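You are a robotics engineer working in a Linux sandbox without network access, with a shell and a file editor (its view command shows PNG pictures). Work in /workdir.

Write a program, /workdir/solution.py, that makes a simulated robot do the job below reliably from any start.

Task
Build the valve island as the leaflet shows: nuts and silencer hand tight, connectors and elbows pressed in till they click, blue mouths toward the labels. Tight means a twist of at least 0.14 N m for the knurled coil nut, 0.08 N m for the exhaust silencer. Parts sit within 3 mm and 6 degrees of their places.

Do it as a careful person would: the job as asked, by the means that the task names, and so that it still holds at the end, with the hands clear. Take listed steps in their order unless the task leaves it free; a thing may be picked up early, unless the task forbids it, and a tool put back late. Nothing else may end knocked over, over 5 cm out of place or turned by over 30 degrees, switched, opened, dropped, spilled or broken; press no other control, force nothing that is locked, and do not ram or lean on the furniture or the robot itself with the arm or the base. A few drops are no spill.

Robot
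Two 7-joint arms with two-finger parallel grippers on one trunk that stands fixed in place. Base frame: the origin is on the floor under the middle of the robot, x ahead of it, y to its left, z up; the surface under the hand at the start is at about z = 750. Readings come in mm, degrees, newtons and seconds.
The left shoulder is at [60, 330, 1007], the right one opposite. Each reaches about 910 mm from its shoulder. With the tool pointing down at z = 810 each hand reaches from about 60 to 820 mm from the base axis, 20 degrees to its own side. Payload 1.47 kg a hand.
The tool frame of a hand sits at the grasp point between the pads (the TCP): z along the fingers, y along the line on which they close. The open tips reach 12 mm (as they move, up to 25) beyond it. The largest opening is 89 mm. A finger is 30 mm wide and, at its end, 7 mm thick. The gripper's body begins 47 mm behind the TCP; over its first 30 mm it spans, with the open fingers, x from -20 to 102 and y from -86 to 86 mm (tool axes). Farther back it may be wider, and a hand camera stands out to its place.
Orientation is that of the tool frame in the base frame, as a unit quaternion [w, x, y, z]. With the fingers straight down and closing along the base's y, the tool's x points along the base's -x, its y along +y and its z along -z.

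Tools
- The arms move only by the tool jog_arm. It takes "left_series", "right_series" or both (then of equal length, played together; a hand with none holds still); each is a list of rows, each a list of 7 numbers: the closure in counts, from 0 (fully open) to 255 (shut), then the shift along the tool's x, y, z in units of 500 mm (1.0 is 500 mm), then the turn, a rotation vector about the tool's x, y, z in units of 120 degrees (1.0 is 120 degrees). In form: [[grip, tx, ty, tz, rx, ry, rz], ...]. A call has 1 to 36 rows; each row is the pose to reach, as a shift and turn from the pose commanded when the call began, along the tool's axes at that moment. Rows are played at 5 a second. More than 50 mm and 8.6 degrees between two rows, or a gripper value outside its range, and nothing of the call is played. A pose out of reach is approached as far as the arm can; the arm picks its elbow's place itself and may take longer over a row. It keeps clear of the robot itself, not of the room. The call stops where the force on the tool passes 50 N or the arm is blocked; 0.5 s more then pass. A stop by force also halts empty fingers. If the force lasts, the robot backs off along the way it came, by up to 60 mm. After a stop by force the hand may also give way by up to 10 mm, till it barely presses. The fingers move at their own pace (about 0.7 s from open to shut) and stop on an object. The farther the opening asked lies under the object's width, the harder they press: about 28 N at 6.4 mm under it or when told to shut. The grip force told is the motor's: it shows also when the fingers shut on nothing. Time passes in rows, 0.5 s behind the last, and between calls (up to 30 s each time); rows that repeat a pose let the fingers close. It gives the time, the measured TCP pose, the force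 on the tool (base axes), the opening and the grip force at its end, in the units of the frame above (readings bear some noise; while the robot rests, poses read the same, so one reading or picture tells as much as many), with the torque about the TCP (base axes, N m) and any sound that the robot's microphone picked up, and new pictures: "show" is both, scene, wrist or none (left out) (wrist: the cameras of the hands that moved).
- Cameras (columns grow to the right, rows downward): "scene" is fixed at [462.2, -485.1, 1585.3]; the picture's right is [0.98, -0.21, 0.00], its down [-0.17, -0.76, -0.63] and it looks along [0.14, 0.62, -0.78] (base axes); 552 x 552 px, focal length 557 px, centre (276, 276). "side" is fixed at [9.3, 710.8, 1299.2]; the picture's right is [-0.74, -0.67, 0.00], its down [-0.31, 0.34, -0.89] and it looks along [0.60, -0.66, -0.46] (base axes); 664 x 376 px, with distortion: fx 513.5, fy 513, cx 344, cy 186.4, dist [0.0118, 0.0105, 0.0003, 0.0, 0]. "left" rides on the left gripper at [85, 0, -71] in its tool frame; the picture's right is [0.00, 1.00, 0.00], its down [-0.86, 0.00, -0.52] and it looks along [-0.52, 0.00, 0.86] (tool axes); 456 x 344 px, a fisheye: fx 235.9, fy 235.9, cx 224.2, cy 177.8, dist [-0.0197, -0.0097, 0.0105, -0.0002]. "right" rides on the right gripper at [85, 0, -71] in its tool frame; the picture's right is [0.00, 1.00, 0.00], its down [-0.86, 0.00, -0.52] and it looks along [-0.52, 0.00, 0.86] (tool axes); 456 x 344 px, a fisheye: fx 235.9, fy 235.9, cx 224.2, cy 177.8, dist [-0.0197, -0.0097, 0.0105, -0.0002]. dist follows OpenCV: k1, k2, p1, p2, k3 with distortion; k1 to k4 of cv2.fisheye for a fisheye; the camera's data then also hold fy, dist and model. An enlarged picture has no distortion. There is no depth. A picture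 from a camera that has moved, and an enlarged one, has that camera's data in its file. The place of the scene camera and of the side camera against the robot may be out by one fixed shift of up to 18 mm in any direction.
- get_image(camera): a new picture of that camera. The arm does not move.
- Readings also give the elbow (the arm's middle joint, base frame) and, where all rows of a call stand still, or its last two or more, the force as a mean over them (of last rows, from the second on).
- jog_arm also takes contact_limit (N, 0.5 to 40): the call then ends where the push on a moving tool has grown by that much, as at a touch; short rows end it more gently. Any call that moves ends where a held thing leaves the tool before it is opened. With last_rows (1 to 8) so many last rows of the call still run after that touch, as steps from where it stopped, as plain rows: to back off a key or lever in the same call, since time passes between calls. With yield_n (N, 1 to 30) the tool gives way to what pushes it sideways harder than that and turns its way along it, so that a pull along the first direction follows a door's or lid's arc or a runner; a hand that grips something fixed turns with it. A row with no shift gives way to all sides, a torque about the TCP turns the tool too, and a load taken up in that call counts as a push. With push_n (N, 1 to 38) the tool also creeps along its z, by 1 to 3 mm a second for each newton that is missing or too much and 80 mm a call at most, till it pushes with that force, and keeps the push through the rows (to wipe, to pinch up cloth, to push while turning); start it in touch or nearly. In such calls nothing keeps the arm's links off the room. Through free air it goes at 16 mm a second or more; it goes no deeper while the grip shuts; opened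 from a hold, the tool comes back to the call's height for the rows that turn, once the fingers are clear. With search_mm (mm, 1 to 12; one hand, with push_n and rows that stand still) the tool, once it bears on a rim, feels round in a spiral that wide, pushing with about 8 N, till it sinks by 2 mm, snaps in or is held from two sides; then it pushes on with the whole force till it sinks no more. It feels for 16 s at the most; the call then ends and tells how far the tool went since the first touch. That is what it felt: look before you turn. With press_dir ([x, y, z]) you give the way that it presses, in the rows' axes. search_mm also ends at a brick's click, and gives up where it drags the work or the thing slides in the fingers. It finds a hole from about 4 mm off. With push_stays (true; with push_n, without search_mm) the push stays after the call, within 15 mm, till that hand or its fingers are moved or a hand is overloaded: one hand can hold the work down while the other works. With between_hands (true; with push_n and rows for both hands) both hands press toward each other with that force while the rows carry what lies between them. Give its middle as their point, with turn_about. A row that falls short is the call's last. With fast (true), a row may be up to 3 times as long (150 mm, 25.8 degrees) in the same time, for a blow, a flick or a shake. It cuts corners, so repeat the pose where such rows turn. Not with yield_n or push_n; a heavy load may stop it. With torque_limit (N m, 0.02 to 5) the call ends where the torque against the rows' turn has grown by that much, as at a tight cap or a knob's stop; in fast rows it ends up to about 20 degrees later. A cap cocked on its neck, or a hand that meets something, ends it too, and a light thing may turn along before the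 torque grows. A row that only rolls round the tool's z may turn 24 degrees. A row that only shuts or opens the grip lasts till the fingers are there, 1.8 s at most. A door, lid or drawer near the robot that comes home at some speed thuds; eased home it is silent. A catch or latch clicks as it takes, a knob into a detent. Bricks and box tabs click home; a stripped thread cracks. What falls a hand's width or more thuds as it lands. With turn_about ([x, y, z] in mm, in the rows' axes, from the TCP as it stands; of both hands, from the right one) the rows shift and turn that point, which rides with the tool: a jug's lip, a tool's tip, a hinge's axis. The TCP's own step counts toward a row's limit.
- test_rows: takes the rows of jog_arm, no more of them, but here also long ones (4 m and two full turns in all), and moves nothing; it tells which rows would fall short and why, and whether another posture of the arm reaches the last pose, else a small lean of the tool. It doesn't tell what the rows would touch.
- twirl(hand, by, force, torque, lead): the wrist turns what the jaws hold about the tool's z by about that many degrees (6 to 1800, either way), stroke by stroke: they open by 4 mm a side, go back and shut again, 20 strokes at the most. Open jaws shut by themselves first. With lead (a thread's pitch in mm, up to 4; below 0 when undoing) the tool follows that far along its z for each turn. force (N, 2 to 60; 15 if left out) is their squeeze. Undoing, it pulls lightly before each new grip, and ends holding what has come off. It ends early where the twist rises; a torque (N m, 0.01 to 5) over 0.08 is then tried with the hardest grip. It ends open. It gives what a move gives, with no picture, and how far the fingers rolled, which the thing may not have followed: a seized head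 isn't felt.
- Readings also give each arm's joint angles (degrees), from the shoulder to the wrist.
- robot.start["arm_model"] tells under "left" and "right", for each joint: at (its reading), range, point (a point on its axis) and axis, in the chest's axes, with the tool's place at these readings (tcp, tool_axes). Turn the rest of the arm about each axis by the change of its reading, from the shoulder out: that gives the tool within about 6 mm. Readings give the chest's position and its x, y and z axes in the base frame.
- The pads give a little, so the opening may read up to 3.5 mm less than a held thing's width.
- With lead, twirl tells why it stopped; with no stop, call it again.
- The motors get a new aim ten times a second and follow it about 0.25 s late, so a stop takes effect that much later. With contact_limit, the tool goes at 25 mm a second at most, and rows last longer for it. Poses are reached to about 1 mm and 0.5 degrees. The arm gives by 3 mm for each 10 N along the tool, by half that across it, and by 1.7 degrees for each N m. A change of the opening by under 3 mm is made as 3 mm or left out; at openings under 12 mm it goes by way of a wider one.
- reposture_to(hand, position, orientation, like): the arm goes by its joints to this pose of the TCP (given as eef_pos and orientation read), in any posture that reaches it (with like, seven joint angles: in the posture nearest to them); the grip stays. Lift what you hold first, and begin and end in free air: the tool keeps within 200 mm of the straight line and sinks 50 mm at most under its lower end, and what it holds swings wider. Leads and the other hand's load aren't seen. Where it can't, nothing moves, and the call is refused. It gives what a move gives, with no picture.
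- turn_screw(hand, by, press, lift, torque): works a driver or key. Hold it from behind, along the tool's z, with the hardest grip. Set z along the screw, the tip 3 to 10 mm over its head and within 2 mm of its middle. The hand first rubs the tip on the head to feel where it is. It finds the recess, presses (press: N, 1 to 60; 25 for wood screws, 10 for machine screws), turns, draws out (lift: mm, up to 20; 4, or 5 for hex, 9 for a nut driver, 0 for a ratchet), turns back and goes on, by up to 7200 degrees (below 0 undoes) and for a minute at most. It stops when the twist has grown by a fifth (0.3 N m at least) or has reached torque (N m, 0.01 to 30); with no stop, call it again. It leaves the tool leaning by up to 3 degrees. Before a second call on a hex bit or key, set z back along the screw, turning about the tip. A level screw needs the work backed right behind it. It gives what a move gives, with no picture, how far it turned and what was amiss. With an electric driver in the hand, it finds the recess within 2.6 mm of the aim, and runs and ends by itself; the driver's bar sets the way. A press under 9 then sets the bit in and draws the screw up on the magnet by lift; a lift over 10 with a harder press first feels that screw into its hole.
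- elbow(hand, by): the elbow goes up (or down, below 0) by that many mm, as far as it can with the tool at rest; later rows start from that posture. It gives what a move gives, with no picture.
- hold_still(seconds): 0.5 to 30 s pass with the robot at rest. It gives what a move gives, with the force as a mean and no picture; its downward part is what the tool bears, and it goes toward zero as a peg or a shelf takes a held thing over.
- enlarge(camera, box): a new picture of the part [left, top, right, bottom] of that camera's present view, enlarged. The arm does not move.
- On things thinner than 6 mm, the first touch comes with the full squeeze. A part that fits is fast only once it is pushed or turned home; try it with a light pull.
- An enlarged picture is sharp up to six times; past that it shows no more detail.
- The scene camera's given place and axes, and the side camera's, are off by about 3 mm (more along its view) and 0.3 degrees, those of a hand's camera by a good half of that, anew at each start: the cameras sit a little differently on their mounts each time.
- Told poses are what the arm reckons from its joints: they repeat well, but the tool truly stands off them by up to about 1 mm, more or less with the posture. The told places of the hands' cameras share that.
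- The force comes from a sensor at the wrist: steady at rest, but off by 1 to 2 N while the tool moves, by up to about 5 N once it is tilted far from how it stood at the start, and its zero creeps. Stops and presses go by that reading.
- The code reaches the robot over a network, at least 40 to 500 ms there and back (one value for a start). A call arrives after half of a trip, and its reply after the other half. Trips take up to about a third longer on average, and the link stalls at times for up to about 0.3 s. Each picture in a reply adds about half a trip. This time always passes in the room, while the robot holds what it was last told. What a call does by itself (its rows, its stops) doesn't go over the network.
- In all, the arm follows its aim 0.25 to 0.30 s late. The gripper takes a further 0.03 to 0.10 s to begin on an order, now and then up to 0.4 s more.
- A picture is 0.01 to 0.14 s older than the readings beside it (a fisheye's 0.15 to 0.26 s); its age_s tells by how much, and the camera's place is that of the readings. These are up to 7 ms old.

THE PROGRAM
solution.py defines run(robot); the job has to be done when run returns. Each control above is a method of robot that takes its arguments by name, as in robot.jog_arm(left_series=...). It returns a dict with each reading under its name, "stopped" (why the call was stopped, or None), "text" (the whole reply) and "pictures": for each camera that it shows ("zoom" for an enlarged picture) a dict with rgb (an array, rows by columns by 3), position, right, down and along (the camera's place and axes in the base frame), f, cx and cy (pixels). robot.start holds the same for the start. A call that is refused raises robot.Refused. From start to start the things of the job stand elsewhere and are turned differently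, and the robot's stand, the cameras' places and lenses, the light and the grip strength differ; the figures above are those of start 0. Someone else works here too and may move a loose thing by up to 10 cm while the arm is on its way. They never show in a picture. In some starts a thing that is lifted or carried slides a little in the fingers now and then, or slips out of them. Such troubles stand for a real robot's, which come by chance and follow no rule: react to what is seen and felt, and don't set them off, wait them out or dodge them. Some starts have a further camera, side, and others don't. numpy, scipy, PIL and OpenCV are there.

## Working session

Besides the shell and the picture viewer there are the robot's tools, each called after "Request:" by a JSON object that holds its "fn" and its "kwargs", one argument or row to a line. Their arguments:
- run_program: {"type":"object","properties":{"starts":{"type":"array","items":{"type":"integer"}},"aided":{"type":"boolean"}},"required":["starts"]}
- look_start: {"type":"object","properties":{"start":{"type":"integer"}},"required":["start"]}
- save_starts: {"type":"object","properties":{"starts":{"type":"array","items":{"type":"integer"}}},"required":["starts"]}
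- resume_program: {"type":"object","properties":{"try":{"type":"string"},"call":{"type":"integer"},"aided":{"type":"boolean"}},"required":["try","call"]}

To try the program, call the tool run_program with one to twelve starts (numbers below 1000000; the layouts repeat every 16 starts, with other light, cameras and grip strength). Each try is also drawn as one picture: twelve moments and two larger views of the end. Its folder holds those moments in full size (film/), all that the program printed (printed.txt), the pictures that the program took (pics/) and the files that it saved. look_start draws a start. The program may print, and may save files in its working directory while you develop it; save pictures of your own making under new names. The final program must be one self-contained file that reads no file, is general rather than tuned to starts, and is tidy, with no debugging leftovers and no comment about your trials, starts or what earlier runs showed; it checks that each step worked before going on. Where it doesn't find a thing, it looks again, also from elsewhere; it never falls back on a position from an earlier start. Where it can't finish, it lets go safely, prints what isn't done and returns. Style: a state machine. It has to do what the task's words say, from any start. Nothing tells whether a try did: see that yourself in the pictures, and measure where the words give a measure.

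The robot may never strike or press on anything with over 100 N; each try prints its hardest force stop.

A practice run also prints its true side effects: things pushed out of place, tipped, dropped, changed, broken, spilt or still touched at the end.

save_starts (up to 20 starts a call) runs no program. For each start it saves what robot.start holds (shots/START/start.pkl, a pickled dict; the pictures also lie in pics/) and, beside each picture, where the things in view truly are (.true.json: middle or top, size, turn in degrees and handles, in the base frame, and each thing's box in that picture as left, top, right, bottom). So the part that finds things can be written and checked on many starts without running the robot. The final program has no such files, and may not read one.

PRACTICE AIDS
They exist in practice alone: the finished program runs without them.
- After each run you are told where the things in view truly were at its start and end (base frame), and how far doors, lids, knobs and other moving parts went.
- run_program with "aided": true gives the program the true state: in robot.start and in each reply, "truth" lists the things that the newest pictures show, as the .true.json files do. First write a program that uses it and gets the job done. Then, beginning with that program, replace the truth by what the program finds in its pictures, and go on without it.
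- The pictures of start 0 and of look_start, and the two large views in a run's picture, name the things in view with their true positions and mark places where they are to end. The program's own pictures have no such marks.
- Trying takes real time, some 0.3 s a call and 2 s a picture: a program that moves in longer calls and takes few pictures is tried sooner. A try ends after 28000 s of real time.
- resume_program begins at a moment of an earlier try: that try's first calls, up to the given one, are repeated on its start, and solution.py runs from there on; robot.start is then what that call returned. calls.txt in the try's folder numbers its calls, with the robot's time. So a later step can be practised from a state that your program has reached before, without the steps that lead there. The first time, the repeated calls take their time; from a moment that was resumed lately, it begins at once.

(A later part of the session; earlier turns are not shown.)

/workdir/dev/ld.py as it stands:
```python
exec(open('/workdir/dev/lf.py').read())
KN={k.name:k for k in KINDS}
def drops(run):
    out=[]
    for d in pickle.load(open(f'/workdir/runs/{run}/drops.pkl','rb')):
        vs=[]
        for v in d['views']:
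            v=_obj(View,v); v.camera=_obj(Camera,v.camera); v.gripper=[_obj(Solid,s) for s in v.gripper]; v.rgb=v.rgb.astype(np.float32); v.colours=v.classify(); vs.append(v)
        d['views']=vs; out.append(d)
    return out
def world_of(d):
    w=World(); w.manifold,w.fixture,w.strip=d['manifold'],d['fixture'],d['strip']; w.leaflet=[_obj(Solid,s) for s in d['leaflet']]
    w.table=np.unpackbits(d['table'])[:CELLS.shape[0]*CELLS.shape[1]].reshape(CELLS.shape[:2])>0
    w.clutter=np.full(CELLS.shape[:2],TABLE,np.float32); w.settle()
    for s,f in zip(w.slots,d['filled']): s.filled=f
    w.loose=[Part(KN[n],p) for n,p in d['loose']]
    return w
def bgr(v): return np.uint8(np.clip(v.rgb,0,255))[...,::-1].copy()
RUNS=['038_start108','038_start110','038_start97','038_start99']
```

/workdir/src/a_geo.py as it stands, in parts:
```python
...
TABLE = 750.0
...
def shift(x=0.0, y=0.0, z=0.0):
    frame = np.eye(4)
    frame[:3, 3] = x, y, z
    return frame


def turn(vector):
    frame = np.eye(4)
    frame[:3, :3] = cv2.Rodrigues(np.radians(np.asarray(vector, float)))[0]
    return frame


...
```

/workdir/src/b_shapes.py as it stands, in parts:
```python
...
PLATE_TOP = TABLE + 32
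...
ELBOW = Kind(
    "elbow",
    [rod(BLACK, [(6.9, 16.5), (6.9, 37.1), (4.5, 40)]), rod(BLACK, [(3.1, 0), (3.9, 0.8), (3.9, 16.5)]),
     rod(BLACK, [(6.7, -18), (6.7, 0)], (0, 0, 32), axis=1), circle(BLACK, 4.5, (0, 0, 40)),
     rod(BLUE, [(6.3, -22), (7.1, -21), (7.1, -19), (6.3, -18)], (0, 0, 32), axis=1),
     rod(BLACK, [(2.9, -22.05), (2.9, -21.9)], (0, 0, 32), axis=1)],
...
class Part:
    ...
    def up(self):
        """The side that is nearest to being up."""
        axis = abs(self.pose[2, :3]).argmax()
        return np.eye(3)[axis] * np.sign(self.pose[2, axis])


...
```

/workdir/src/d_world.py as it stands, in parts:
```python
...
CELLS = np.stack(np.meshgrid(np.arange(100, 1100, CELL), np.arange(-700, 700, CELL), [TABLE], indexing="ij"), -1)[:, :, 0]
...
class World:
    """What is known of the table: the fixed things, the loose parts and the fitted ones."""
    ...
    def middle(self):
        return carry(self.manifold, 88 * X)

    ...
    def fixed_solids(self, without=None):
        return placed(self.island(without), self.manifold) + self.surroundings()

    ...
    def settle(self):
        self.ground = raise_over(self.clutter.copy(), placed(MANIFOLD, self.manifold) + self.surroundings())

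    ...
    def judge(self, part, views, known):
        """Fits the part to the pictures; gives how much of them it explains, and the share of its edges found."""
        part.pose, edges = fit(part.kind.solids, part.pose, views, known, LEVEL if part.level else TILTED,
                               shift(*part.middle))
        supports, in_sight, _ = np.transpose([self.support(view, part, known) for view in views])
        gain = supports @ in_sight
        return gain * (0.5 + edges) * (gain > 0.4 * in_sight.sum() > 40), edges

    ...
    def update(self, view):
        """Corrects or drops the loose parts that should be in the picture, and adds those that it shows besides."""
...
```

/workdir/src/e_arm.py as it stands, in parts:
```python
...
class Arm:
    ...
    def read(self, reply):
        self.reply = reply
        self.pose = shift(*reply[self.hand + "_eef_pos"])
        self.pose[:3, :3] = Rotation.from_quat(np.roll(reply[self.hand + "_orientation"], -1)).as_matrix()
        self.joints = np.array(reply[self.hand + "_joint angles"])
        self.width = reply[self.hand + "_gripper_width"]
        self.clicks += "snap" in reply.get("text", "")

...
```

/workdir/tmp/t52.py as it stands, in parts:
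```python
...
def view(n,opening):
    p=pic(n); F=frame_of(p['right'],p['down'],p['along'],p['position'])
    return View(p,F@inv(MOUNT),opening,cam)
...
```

View /workdir/tmp/o.png

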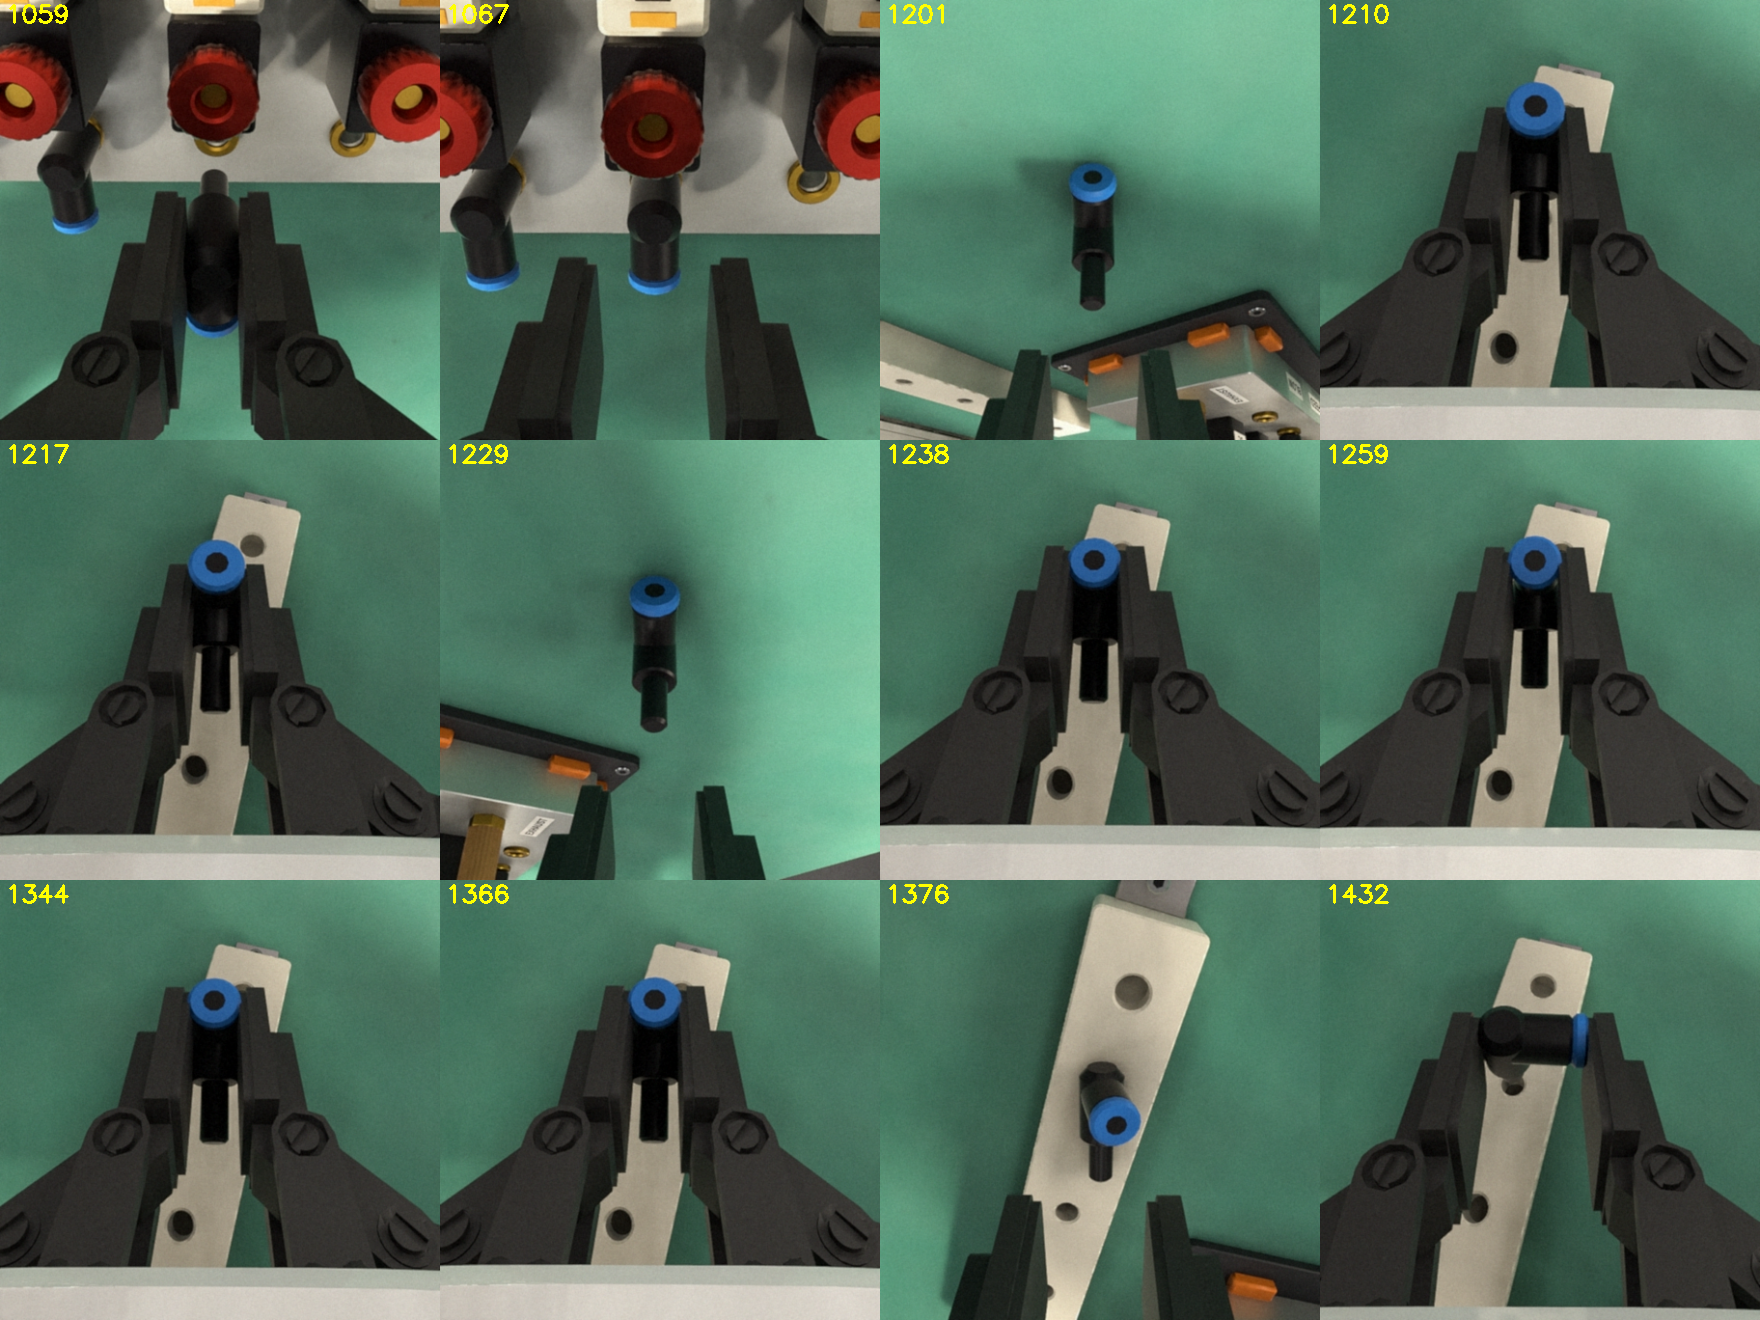

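```bash
cd /workdir; awk '/^grasp.*elbow.*seat/{print substr($0,1,130)} /^press/{p=4} p>0{if(c)print substr($0,1,215);p--} /^grasp.*elbow.*seat/{c=1}' runs/041_start147/log.txt | tail -24; cat runs/041_start147/printed.txt; echo; grep -h -A12 "^inspect" runs/0[34]*/log.txt | grep TRUTH | grep -E "TRUTH \[[0-9.-]+, [0-9.-]+, 7(88|89|90|91).0\]" | sed -E 's/.*TRUTH \[[^,]*, [^,]*, ([0-9.]+)\].*tilt ([0-9]+) z (\[[^]]*\]).*/\1 tilt \2 \3/' | sort | uniq -c; ls runs/049_start177/film | head -20
```

```text
grasp t1275 cpu77 right elbow [ 721.3 -217.5  776. ] up[0. 0. 1.] -> seat [581.1  62.1 769. ] pen0 
press t1311 cpu77  
    #767 jog r t1316 r19 [576.   62.1 816. ] F[-1.6, -0.5, 2.2] M0.01 w14.1/28.0 J[35, 44, 3, 79, -3, 57, -143] {'contact_limit': 28.0} stopped in row 19 (right hand): CONTACT now lies on the row's line, as heard: s
    #768 jog r t1317 r4 [575.9  62.1 816. ] F[-1.9, -0.6, 2.6] M0.0 w14.1/27.9 J[35, 44, 3, 79, -3, 57, -143]  
    height 0.1 off [-0.9  0. ]
grasp t1364 cpu80 right elbow [ 722.8 -218.4  776. ] up[0. 0. 1.] -> seat [579.4  17.3 769. ] pen200 
press t1383 cpu81  
    #810 jog r t1388 r17 [580.4  17.4 809.4] F[-7.2, -6.4, 23.3] M0.0 w14.1/28.0 J[33, 40, 0, 87, 0, 53, 34] {'contact_limit': 28.0}  heard: snap
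    #811 jog r t1389 r6 [580.4  17.3 809.5] F[0.5, 1.0, 1.7] M0.0 w14.1/27.8 J[33, 40, 0, 87, -1, 53, 34]  
    height -6.2 off [3.  0.1]
grasp t1466 cpu85 right elbow [ 729.4 -168.1  776. ] up[0. 0. 1.] -> seat [580.3 -27.6 769. ] pen0 
press t1489 cpu85  
    #871 jog r t1493 r17 [576.8 -28.1 816.2] F[1.1, 1.6, 0.9] M-0.01 w14.1/27.6 J[27, 34, 4, 95, -3, 50, -148] {'contact_limit': 28.0} stopped in row 18 (right hand): CONTACT now lies on the row's line, as heard: sn
    #872 jog r t1494 r5 [576.8 -28.1 816.2] F[1.3, 1.1, 0.8] M0.06 w14.1/27.9 J[27, 34, 4, 95, -3, 50, -148]  
    height 0.2 off [-0.3 -0. ]
grasp t1565 cpu89 right elbow [ 736.8 -213.8  776. ] up[0. 0. 1.] -> seat [579.1 -72.7 769. ] pen0 
grasp: the part isn't held as it should be
The valve island is built.

     50 789.0 tilt 0 [769.0, 809.0]
00_0s.png
01_67s.png
02_123s.png
03_229s.png
04_355s.png
05_553s.png
06_800s.png
07_986s.png
08_1215s.png
09_1577s.png
10_1963s.png
11_2379s.png
```

```bash
cd /workdir; cat > tmp/t56.py <<'E'
exec(open('/workdir/tmp/t52.py').read().split("if __name__")[0])
d='/workdir/runs/049_start177/pics/'
w=World(); w.fixture=w.manifold=shift(512,62,PLATE_TOP)@turn(-90*Z); w.strip=shift(630,-91.4,772)@turn(-90*Z)
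w.table=(CELLS[...,0]>260)&(CELLS[...,0]<720); w.clutter=np.full(CELLS.shape[:2],TABLE,np.float32); w.settle()
for s in w.slots[:-1]: s.filled=True
for rests in ([X,-X,Y],[X,-X,Y,-Y]):
    ELBOW.rests=rests; print(len(rests))
    for n,o in ((1201,22),(1229,22),(1250,22),(1357,22),(922,37),(968,37),(1030,37),(1089,37),(1407,37),(1423,37),(943,22),(988,22),(1050,22),(1443,22)):
        v=view(n,o); w.loose=[]; w.update(v)
        print('  ',n,[(p.kind.name,p.middle.round(1).tolist(),p.up.astype(int).tolist(),np.round(w.judge(p,[v],w.fixed_solids()),2).tolist()) for p in w.loose if p.kind is ELBOW])
E
python3 tmp/t56.py
```

```text
3
   1201 [('elbow', [477.5, -245.9, 764.5], [0, 1, 0], [661.63, 0.49]), ('elbow', [587.0, -165.5, 764.5], [0, 1, 0], [335.32, 0.41]), ('elbow', [713.6, -83.1, 757.1], [-1, 0, 0], [572.32, 0.49])]
   1229 [('elbow', [488.1, -248.9, 764.5], [0, 1, 0], [545.68, 0.49])]
   1250 [('elbow', [482.7, -239.8, 764.5], [0, 1, 0], [550.94, 0.5])]
   1357 [('elbow', [482.9, -240.0, 764.5], [0, 1, 0], [540.73, 0.49])]
   922 [('elbow', [701.1, -128.3, 757.1], [1, 0, 0], [1088.46, 0.77])]
   968 [('elbow', [371.8, -65.6, 757.1], [1, 0, 0], [1039.07, 0.77])]
   1030 [('elbow', [560.6, 197.0, 757.1], [1, 0, 0], [991.72, 0.68])]
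   1089 [('elbow', [500.5, -264.1, 757.1], [1, 0, 0], [1079.54, 0.74])]
   1407 [('elbow', [477.4, -242.9, 757.1], [-1, 0, 0], [1104.14, 0.82])]
   1423 [('elbow', [477.3, -242.6, 757.1], [-1, 0, 0], [1131.33, 0.82])]
   943 [('elbow', [639.6, -91.7, 776.0], [0, 0, 1], [407.39, 0.84])]
   988 [('elbow', [638.1, -213.0, 776.0], [0, 0, 1], [513.09, 0.91])]
   1050 [('elbow', [623.5, -133.5, 776.0], [0, 0, 1], [421.96, 0.67])]
   1443 [('elbow', [623.0, -216.7, 776.0], [0, 0, 1], [543.3, 0.74])]
4
   1201 [('elbow', [477.5, -245.8, 764.5], [0, 1, 0], [664.68, 0.5]), ('elbow', [589.0, -170.6, 764.5], [0, -1, 0], [391.02, 0.53]), ('elbow', [713.5, -83.1, 757.1], [-1, 0, 0], [565.72, 0.49])]
   1229 [('elbow', [488.1, -248.9, 764.5], [0, 1, 0], [546.44, 0.49])]
   1250 [('elbow', [482.7, -239.8, 764.5], [0, 1, 0], [550.94, 0.5])]
   1357 [('elbow', [482.9, -240.0, 764.5], [0, 1, 0], [540.73, 0.49])]
   922 [('elbow', [701.1, -128.3, 757.1], [1, 0, 0], [1088.46, 0.77])]
   968 [('elbow', [371.8, -65.6, 757.1], [1, 0, 0], [1039.07, 0.77])]
   1030 [('elbow', [560.6, 197.0, 757.1], [1, 0, 0], [991.72, 0.68])]
   1089 [('elbow', [500.5, -264.1, 757.1], [1, 0, 0], [1079.54, 0.74])]
   1407 [('elbow', [477.4, -242.9, 757.1], [-1, 0, 0], [1104.14, 0.82])]
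   1423 [('elbow', [477.3, -242.6, 757.1], [-1, 0, 0], [1131.33, 0.82])]
   943 [('elbow', [639.6, -91.7, 776.0], [0, 0, 1], [407.39, 0.84])]
   988 [('elbow', [638.1, -213.0, 776.0], [0, 0, 1], [513.09, 0.91])]
   1050 [('elbow', [623.5, -133.5, 776.0], [0, 0, 1], [421.96, 0.67])]
   1443 [('elbow', [623.0, -216.7, 776.0], [0, 0, 1], [543.3, 0.74])]
```

```bash
cd /workdir; tail -32 runs/041_start147/log.txt | cut -c1-240 | head -22; sed -i 's/for rests in (\[X,-X,Y\],\[X,-X,Y,-Y\]):/for rests in ([X,-X,Y,-Y,-Z],):/; s/(922,37),/(1376,22),(922,37),/' tmp/t56.py; python3 tmp/t56.py; cat tmp/t45.py; cat runs/049_start177/pics/1229_zoom.json
```

```text
back_off t1598 cpu90  
    #932 jog r t1599 r6 [574.  -75.  822.4] F[1.0, 1.4, 1.5] M-0.02 w14.1/27.9 J[23, 28, 4, 106, -2, 44, -152] {'contact_limit': 10.0} stopped in row 3 (right hand): CONTACT now lies on the row's line, as 
release t1599 cpu90  
    #933 jog r t1600 r4 [574.6 -74.5 822.2] F[0.6, 0.6, 0.5] M-0.02 w21.6/0.0 J[23, 28, 4, 105, -2, 44, -152]  
    #934 jog r t1602 r3 [574.  -74.4 872.7] F[0.3, 1.2, 0.1] M-0.03 w21.6/0.0 J[22, 23, 5, 103, -2, 51, -152]  
inspect t1602 cpu90  
    fit measure_seat #936 support 0.75 moved [-0.3 -1.1 -0.2] [0. 0. 0.]
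    fit sits_well #936 support 0.92 moved [ 0.1 -0.1  0.8] [ 0.   0.1 -0.2]
    
choose t1604 cpu90  
review t1604 cpu90  
    #937 jog r t1606 r2 [574.1 -74.5 872.5] F[0.2, 1.0, -0.1] M-0.03 w88.8/0.2 J[22, 23, 5, 103, -2, 51, -152]  
    #938 rep r t1608 r4 [ 605.3  -61.  1022.4] F[0.5, 1.2, 0.2] M-0.03 w88.8/0.0 J[27, 27, -1, 71, 0, 81, -54]  
    #941 rep r t1612 r2 [ 584.3  -49.2 1022.9] F[0.4, 1.0, -0.1] M-0.02 w88.8/0.0 J[28, 24, 1, 76, 0, 80, -12]  
    #944 rep r t1616 r3 [ 584.1   -4.5 1021.8] F[0.6, 0.8, 0.1] M-0.02 w88.8/0.1 J[33, 30, -1, 67, 1, 83, 72]  
    fit review #946 support 0.84 moved [ 0.4 -0.4 -0.4] [ 0.   0.  -0.1]
    fit sits_well #946 support 0.82 moved [ 0.1 -0.2  0.6] [-0.9 -0.1  0. ]
    fit sits_well #946 support 0.88 moved [-0.1 -0.  -0.1] [0.  0.3 0. ]
    fit sits_well #946 support 0.91 moved [-0.   0.1  0.6] [-0.2  0.2  0. ]
    fit sits_well #946 support 0.86 moved [-0.1  0.1 -0.1] [0.1 0.3 0. ]
    fit sits_well #946 support 0.81 moved [0.  0.5 0.8] [ 0.2 -0.   0. ]
    fit sits_well #946 support 0.80 moved [ 0.1 -0.4  0.9] [-0.  -0.4 -0.4]
5
   1201 [('elbow', [467.7, -258.1, 770.0], [0, 0, -1], [1022.94, 0.84]), ('elbow', [589.1, -170.6, 764.5], [0, -1, 0], [391.42, 0.53]), ('elbow', [713.6, -83.1, 757.1], [-1, 0, 0], [572.32, 0.49])]
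   1229 [('elbow', [490.9, -253.7, 770.0], [0, 0, -1], [845.58, 0.83])]
   1250 [('elbow', [485.4, -244.9, 770.0], [0, 0, -1], [883.17, 0.87])]
   1357 [('elbow', [485.6, -245.1, 770.0], [0, 0, -1], [863.26, 0.84])]
   1376 []
   922 [('elbow', [701.1, -128.3, 757.1], [1, 0, 0], [1088.44, 0.77])]
   968 [('elbow', [371.8, -65.6, 757.1], [1, 0, 0], [1039.07, 0.77])]
   1030 [('elbow', [560.6, 197.0, 757.1], [1, 0, 0], [991.72, 0.68])]
   1089 [('elbow', [500.5, -264.1, 757.1], [1, 0, 0], [1079.54, 0.74])]
   1407 [('elbow', [477.4, -242.9, 757.1], [-1, 0, 0], [1104.14, 0.82])]
   1423 [('elbow', [477.3, -242.6, 757.1], [-1, 0, 0], [1131.33, 0.82])]
   943 [('elbow', [639.6, -91.7, 776.0], [0, 0, 1], [407.39, 0.84])]
   988 [('elbow', [638.1, -213.0, 776.0], [0, 0, 1], [513.09, 0.91])]
   1050 [('elbow', [623.5, -133.5, 776.0], [0, 0, 1], [421.96, 0.67])]
   1443 [('elbow', [623.0, -216.7, 776.0], [0, 0, 1], [543.3, 0.74])]
exec(open('/workdir/tmp/t19.py').read().split("if __name__")[0])
for s in map(int,sys.argv[1:]):
    V=views(s); S=[v for v in V if 's' in v.name[-3:]]; w=World(); t0=time.time(); ok=w.map_out(S)
    for v in S: w.update(v)
    T={}
    for v in V:
        for t in v.truth: T[t['name']]=t
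    bad=[]; miss=[n for n,t in T.items() if not any(p.kind.name in n.split()[-1] and norm(np.array(t['centre'])-p.middle)<14 for p in w.loose)]
    for p in w.loose:
        if (p.up!=p.kind.rests[0]).any() and (p.up!=-p.kind.rests[0]).any(): bad.append((p.kind.name,p.middle.round().tolist(),round(p.edges,2)))
    print(s,ok,len(w.loose),len(T),'%.0fs'%(time.time()-t0),'miss',miss,'bad',bad,'riddles',[r[:2].round().astype(int).tolist() for r in w.riddles],flush=True)
{"position": [541.6, -345.4, 857.5], "right": [-0.8662, -0.4999, 0.002], "down": [-0.2399, 0.4191, 0.8757], "along": [-0.4386, 0.7579, -0.483], "f": 472.5, "cx": 229.7, "cy": 317.7, "age_s": 0.211}
```

```bash
cd /workdir; grep -n "rests" src/*.py | head -40; cat tmp/t56.py | head -60
```

```text
src/b_shapes.py:105:    rests: list           # the sides that may be up when it lies loose, the usual one first
src/b_shapes.py:158:    rests=[Z, X, -X, Y, -Z], period=360, pinches=[((0, 3, 14), 22), ((0, 15, 8), 60), ((0, 0, 15), 30)],
src/b_shapes.py:164:    rests=[Z, X, -Z], period=0, pinches=[((0, 0, 6.5), 21), ((0, 0, 6.5), 21), ((0, 0, 6.5), 13)],
src/b_shapes.py:170:    rests=[X, -Z, Z], period=0, pinches=[((0, 0, 24), 16), ((0, 0, 24), 16), ((0, 0, 19.5), 39)],
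src/b_shapes.py:179:    rests=[X, Z, Y, -Z], period=180, pinches=[((0, 0, 12), 22), ((0, 0, 12), 27), ((0, 0, 13.5), 27)],
src/b_shapes.py:187:    rests=[X, -X, Y], period=360, pinches=[((0, -4, 30), 14), ((0, -7.6, 32), 28.7), ((0, 0, 20), 40)],
src/d_world.py:61:             for up in kind.rests]
src/d_world.py:209:    def rests(self, kind, view, pixel):
src/d_world.py:212:        for floor, sides in [(TABLE, kind.rests)] + [(STRIP_TOP - kind.depth, [Z])] * bool(kind.holes):
src/d_world.py:233:            for floor, rests, spot in self.rests(kind, view, pixel):
src/d_world.py:235:                for up in rests:
src/d_world.py:238:                    favour = 1.25 if up is rests[0] or abs(up @ rests[0]) > 0.5 > abs(up[2]) else 1
src/f_plan.py:153:    sides = [Z] if not up[2] else [side for side in kind.rests if not side[2]]
exec(open('/workdir/tmp/t52.py').read().split("if __name__")[0])
d='/workdir/runs/049_start177/pics/'
w=World(); w.fixture=w.manifold=shift(512,62,PLATE_TOP)@turn(-90*Z); w.strip=shift(630,-91.4,772)@turn(-90*Z)
w.table=(CELLS[...,0]>260)&(CELLS[...,0]<720); w.clutter=np.full(CELLS.shape[:2],TABLE,np.float32); w.settle()
for s in w.slots[:-1]: s.filled=True
for rests in ([X,-X,Y,-Y,-Z],):
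    ELBOW.rests=rests; print(len(rests))
    for n,o in ((1201,22),(1229,22),(1250,22),(1357,22),(1376,22),(922,37),(968,37),(1030,37),(1089,37),(1407,37),(1423,37),(943,22),(988,22),(1050,22),(1443,22)):
        v=view(n,o); w.loose=[]; w.update(v)
        print('  ',n,[(p.kind.name,p.middle.round(1).tolist(),p.up.astype(int).tolist(),np.round(w.judge(p,[v],w.fixed_solids()),2).tolist()) for p in w.loose if p.kind is ELBOW])
```

```bash
cd /workdir; cat src/b_shapes.py
```

```text
# ------------------------------------------------------------------------------------------ shapes

GREEN, BLACK, WHITE, RED, BLUE, YELLOW, BROWN, METAL, ANY = range(9)


@dataclass(eq=False)
class Solid:
    """A convex piece of a thing. A mark has no body: it is a line drawn on a piece of the same colour."""
    colour: int
    points: np.ndarray
    planes: np.ndarray
    mark: bool = False

    def __post_init__(self):
        self.middle = (self.points.min(0) + self.points.max(0)) / 2
        self.radius = 0 if self.mark else norm(self.points - self.middle).max()


def solid_round(colour, points, mark=False):
    planes = np.zeros((0, 4)) if mark else np.unique(ConvexHull(points).equations.round(5), axis=0)
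    return Solid(colour, np.unique(points, axis=0), planes, mark)


def block(colour, x, y, z, bevel=0.0, mark=False):
    corners = np.array(list(product(x, y, z)), float)
    inward = np.sign(corners.mean(0) - corners) * bevel
    return solid_round(colour, np.concatenate([corners + inward * (1 - axis) for axis in (X, Y, Z)]), mark)


def rod(colour, profile, at=(0, 0, 0), axis=2, sides=20, mark=False):
    """A round or many-sided piece from (radius, height) pairs."""
    angle = np.arange(sides) * 2 * np.pi / sides
    rings = [np.c_[radius * np.cos(angle), radius * np.sin(angle), np.full(sides, height)] for radius, height in profile]
    return solid_round(colour, np.roll(np.concatenate(rings), axis + 1, 1) + at, mark)


def circle(colour, radius, at):
    return rod(colour, [(radius, 0)], at, mark=True)


def placed(solids, pose):
    back = inv(pose)
    return [Solid(solid.colour, carry(pose, solid.points), solid.planes @ back, solid.mark) for solid in solids]


def cast(solids, origins, directions):
    """The colour that each ray meets first (the table's where it meets nothing), and how far along the ray."""
    origins = np.broadcast_to(origins, directions.shape)
    directions = directions / norm(directions)[:, None]
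    colour, far = np.full(len(directions), GREEN), np.full(len(directions), np.inf)
    square, ahead = (origins ** 2).sum(1), (origins * directions).sum(1)
    for solid in solids:
        if solid.mark:
            continue
        middle, normals = solid.middle, solid.planes[:, :3].T
        miss = square - origins @ (2 * middle) + middle @ middle - (directions @ middle - ahead) ** 2
        rays = np.flatnonzero(miss < solid.radius ** 2)
        if len(rays):
            rate = (directions[rays] @ normals).astype(np.float32) + 1e-12
            cross = -(origins[rays] @ normals + solid.planes[:, 3]).astype(np.float32) / rate
            enter, leave = np.where(rate < 0, cross, 0).max(1), np.where(rate > 0, cross, np.inf).min(1)
            hit = (enter < leave) & (enter < far[rays])
            colour[rays[hit]], far[rays[hit]] = solid.colour, enter[hit]
    return colour, far


# The manifold's origin is at the foot of its first stem; x runs toward the exhaust, y away from the labels.
PLATE_TOP = TABLE + 32
STATIONS = (0, 45, 90, 135)
EXHAUST = (181, -6)
MANIFOLD = [block(METAL, (-30, 206), (-52, 48), (-26, 0), 0.5), circle(METAL, 5.8, (*EXHAUST, 0)),
            block(METAL, (-29.9, 205.9), (-51.9, 47.9), (0, 0), mark=True)]
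MANIFOLD += [solid for x in STATIONS for solid in (rod(METAL, [(4.3, 0), (4.3, 30)], (x, 0, 0)),
                                                   rod(YELLOW, [(4, 30), (4, 37.2), (3.2, 38)], (x, 0, 0)),
                                                   rod(YELLOW, [(7.5, 0), (7.5, 2.7), (7.2, 3)], (x, -32, 0)),
                                                   rod(ANY, [(4.2, 2.9), (4.2, 3.1)], (x, -32, 0)))]
MANIFOLD += [block(METAL, (x + fin - 1.2, x + fin + 1.2), (27.5, 41.5), (0, 4)) for x in STATIONS for fin in (-13, 13)]
FIXTURE = [block(BLACK, (-47, 223), (-69, 65), (-32, -26), 1)]
FIXTURE += [rod(ANY, [(6.5, -26), (6.5, -24)], (x, y, 0), sides=8) for x in (-38, 214) for y in (-60, 56)]
FIXTURE += [block(BROWN, x, y, (-26, -14)) for x, y in product([(-20, 0), (176, 196)], [(-60, -53), (49, 56)])]
FIXTURE += [block(BROWN, x, y, (-26, -14)) for x, y in product([(-38, -31), (207, 214)], [(-42, -22), (18, 38)])]

# The holder strip's origin is at the mouth of its first small hole.
STRIP_TOP = TABLE + 22
SMALL_HOLES, LARGE_HOLE = (0, 42, 84, 126), 167.5
END_HOLES = [circle(WHITE, 4.3, (0, 0, 0)), circle(WHITE, 5.2, (LARGE_HOLE, 0, 0))]
STRIP = [block(WHITE, (-21, 189), (-17, 17), (-22, 0), 1), block(ANY, (-37, 205), (-11, 11), (-22, -17)),
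         block(WHITE, (-20.8, 188.8), (-16.8, 16.8), (0, 0), mark=True), *END_HOLES,
         *(circle(WHITE, 4.3, (x, 0, 0)) for x in SMALL_HOLES[1:])]


def leaflet_solid(width):
    """The leaflet is a tent; its origin is at the middle of its front foot line."""
    section = ((0, 0), (150, 255), (230, 0))
    return solid_round(ANY, np.array([(x, y, z) for x, z in section for y in (-width / 2, width / 2)]))


@dataclass(eq=False)
class Kind:
    """A kind of loose part, in its own frame: z points up and y away from the labels where it is fitted."""
    name: str
    solids: list
    rests: list           # the sides that may be up when it lies loose, the usual one first
    period: float         # it looks the same after this turn about z; 0 for a round part
    pinches: list         # across x, y and z: the middle between the pads and the width there
    hold: tuple           # for fitting it: the finger tips' y and z, and the side of y that the camera sees it best from
    seats: list           # where it belongs on the manifold
    entry: float          # how far over its seat it meets the manifold
    bite: float           # it has gone in if it bears no higher than this over its seat
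    leans: tuple = (0,)   # how far the hand may lean toward the labels as it fits it
    holes: tuple = ()     # the holes of the strip that keep it upright
    depth: float = 0.0    # how deep it stands in them
    sink: float = 0.0     # how far its foot is under the surface when a slanted grip lets go of it
    turns: float = 0.0    # the turns of its thread
    twist: float = 0.0    # the twist (N m) that it has to bear
    clicks: bool = False

    def __post_init__(self):
        self.points = np.concatenate([solid.points for solid in self.solids if not solid.mark])
        self.middle = (self.points.min(0) + self.points.max(0)) / 2
        self.radius = norm(self.points - self.middle).max()
        self.colours = sorted({solid.colour for solid in self.solids})
        self.shroud = [solid_round(ANY, solid.points + 2 * np.sign(solid.points - solid.middle))
                       for solid in self.solids if not solid.mark]

    @cached_property
    def skin(self):
        """Patches of the surface, round the middle: their places, their normals scaled by area, and their colours."""
        solids = [solid for solid in self.solids if not solid.mark]
        points = RANDOM.uniform(self.points.min(0) - 1, self.points.max(0) + 1, (100000, 3))
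        outside = [points @ solid.planes[:, :3].T + solid.planes[:, 3] for solid in solids]
        distances = np.array([values.max(1) for values in outside])
        faces = np.array([np.c_[solid.planes[values.argmax(1), :3], np.full(len(points), solid.colour)]
                          for solid, values in zip(solids, outside)])
        on = np.flatnonzero(abs(distances.min(0)) < 0.6)
        dots = np.c_[points[on] - self.middle, faces[distances.argmin(0)[on], on]]
        _, patch, counts = np.unique((dots * (*[4 / self.radius] * 3, 0.8, 0.8, 0.8, 1)).round(), axis=0,
                                     return_inverse=True, return_counts=True)
        sums = np.transpose([np.bincount(patch.ravel(), column) for column in dots.T])[counts > 5]
        counts = counts[counts > 5, None]
        return sums[:, :3] / counts, sums[:, 3:6] / len(on), (sums[:, 6:] / counts).astype(int).ravel()

    def resting(self, up):
        """The pose with this side up, its middle over the origin and its lowest point at height zero."""
        side = X if abs(up[0]) < 0.5 else Z
        pose = inv(frame_of(side, np.cross(up, side), up)) @ shift(*-self.middle)
        return shift(z=-carry(pose, self.points)[:, 2].min()) @ pose


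COIL = Kind(
    "coil",
    [block(BLACK, (-11, 11), (-15.2, 15.2), (0, 30), 0.8), block(BLACK, (-11, 11), (14, 45), (0, 12), 0.8),
     block(YELLOW, (-5.5, 5.5), (24, 38.3), (12, 20), 0.4), block(WHITE, (-8.5, 8.5), (-15.25, -15.1), (9, 21)),
     circle(BLACK, 4.8, (0, 0, 30)), circle(BLACK, 4.8, (0, 0, 0)),
     block(BLACK, (-10.8, 10.8), (-15, 15), (30, 30), mark=True)],
    rests=[Z, X, -X, Y, -Z], period=360, pinches=[((0, 3, 14), 22), ((0, 15, 8), 60), ((0, 0, 15), 30)],
    hold=(0, 10, 1), seats=[(x, 0, 0) for x in STATIONS], entry=38, bite=1.5)
NUT = Kind(
    "nut",
    [rod(RED, [(9.8, 2), (10.15, 2.4), (10.15, 12.6), (9.8, 13)]), rod(RED, [(7, 0), (7, 2)]),
     *(circle(RED, radius, z * Z) for radius, z in ((5, 13), (10, 13), (5, 0), (7, 0), (10, 2)))],
    rests=[Z, X, -Z], period=0, pinches=[((0, 0, 6.5), 21), ((0, 0, 6.5), 21), ((0, 0, 6.5), 13)],
    hold=(0, 2, 1), seats=[(x, 0, 30) for x in STATIONS], entry=8, bite=7.4, sink=-7, turns=6, twist=0.14)
SILENCER = Kind(
    "silencer",
    [rod(BROWN, [(8, 12.8), (8, 37), (7, 39)]), rod(YELLOW, [(7.7, 7.3), (7.7, 12.8)]),
     rod(YELLOW, [(4, 0), (4.8, 0.8), (4.8, 7.3)]), circle(BROWN, 7, (0, 0, 39))],
    rests=[X, -Z, Z], period=0, pinches=[((0, 0, 24), 16), ((0, 0, 24), 16), ((0, 0, 19.5), 39)],
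    hold=(0, 18, 1), seats=[(*EXHAUST, -7.3)], entry=7.3, bite=5.8, holes=(LARGE_HOLE,), depth=7.3, sink=7.3,
    turns=3, twist=0.08)
CONNECTOR = Kind(
    "connector",
    [block(WHITE, (-11, 11), (-13.4, 13.4), (0, 22), 1.2), block(WHITE, (-10.2, 10.2), (-13.4, 13.4), (0, 3), 0.2),
     rod(BLACK, [(5.7, 22), (6.3, 26), (5.2, 27)], sides=6),
     *(block(YELLOW, (-4.5, 4.5), (y - 1.6, y + 1.6), (21.9, 22.1)) for y in (-10, 10)),
     block(WHITE, (-6, 6), (-7.5, 7.5), (0, 0), mark=True)],
    rests=[X, Z, Y, -Z], period=180, pinches=[((0, 0, 12), 22), ((0, 0, 12), 27), ((0, 0, 13.5), 27)],
    hold=(3, 6, 1), seats=[(x, 31, 12) for x in STATIONS], entry=8, bite=7.3, clicks=True)
ELBOW = Kind(
    "elbow",
    [rod(BLACK, [(6.9, 16.5), (6.9, 37.1), (4.5, 40)]), rod(BLACK, [(3.1, 0), (3.9, 0.8), (3.9, 16.5)]),
     rod(BLACK, [(6.7, -18), (6.7, 0)], (0, 0, 32), axis=1), circle(BLACK, 4.5, (0, 0, 40)),
     rod(BLUE, [(6.3, -22), (7.1, -21), (7.1, -19), (6.3, -18)], (0, 0, 32), axis=1),
     rod(BLACK, [(2.9, -22.05), (2.9, -21.9)], (0, 0, 32), axis=1)],
    rests=[X, -X, Y], period=360, pinches=[((0, -4, 30), 14), ((0, -7.6, 32), 28.7), ((0, 0, 20), 40)],
    hold=(-3, 22, -1), seats=[(x, -32, -13) for x in STATIONS], entry=16, bite=4, leans=(0, 9),
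    holes=SMALL_HOLES, depth=16, sink=7, clicks=True)
KINDS = (COIL, NUT, SILENCER, CONNECTOR, ELBOW)
NUT_FLIP = shift(*2 * NUT.middle) @ turn(180 * X)   # turns a nut over in its place


@dataclass(eq=False)
class Part:
    kind: Kind
    pose: np.ndarray
    lodged: bool = False  # it doesn't lie level on the table or stand in the strip

    @property
    def middle(self):
        return carry(self.pose, self.kind.middle)

    @property
    def solids(self):
        return placed(self.kind.solids, self.pose)

    @property
    def level(self):
        return abs(self.pose[2, :3]).max() > 0.9999

    @property
    def up(self):
        """The side that is nearest to being up."""
        axis = abs(self.pose[2, :3]).argmax()
        return np.eye(3)[axis] * np.sign(self.pose[2, axis])


def finger_tip(opening):
    """How far the finger tips stand out beyond the tool point."""
    return np.sqrt(55 ** 2 - (opening / 2 - 9) ** 2) - 30.04


def finger_boxes(opening):
    """Plate, rounded tip, rib, knuckle and link of both fingers, as x, y and z ranges in the tool's frame."""
    pad, tip = opening / 2, finger_tip(opening)
    boxes = [((-16, 16), (pad, pad + 7), (tip - 39, tip - 2.8)),
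             ((-13.2, 13.2), (pad, pad + 7), (tip - 2.8, tip)),
             ((-8, 8), (pad + 7, pad + 13.5), (tip - 39, tip - 8.5)),
             ((-15, 15), (pad - 1, pad + 19), (tip - 58, tip - 39)),
             ((-15, 15), (pad, 53 + 0.74 * pad), (-62, tip - 48))]
    return boxes + [(x, (-y[1], -y[0]), z) for x, y, z in boxes]


# The shut fingers' ends as their camera sees them: the plates, the ribs, and the part that isn't looked at.
SHUT_FINGERS = placed([block(BLACK, (-15, 14), (-6.25, 6.25), (-25, 0.3)), block(BLACK, (-8, 8), (-13, 13), (-25, -11.5)),
                       block(ANY, (-60, 16), (-40, 40), (-60, -24))], shift(z=finger_tip(0)))

# The gripper's body, its flange, the camera with its strut, and the box on the other side.
HAND_BOXES = [((-21, 27), (-52, 52), (-160, -45)), ((-40, 40), (-58, 58), (-190, -150)),
              ((70, 106), (-13, 13), (-94, -64)), ((27, 80), (-10, 10), (-125, -85)),
              ((-53, -21), (-20, 20), (-115, -79))]
```

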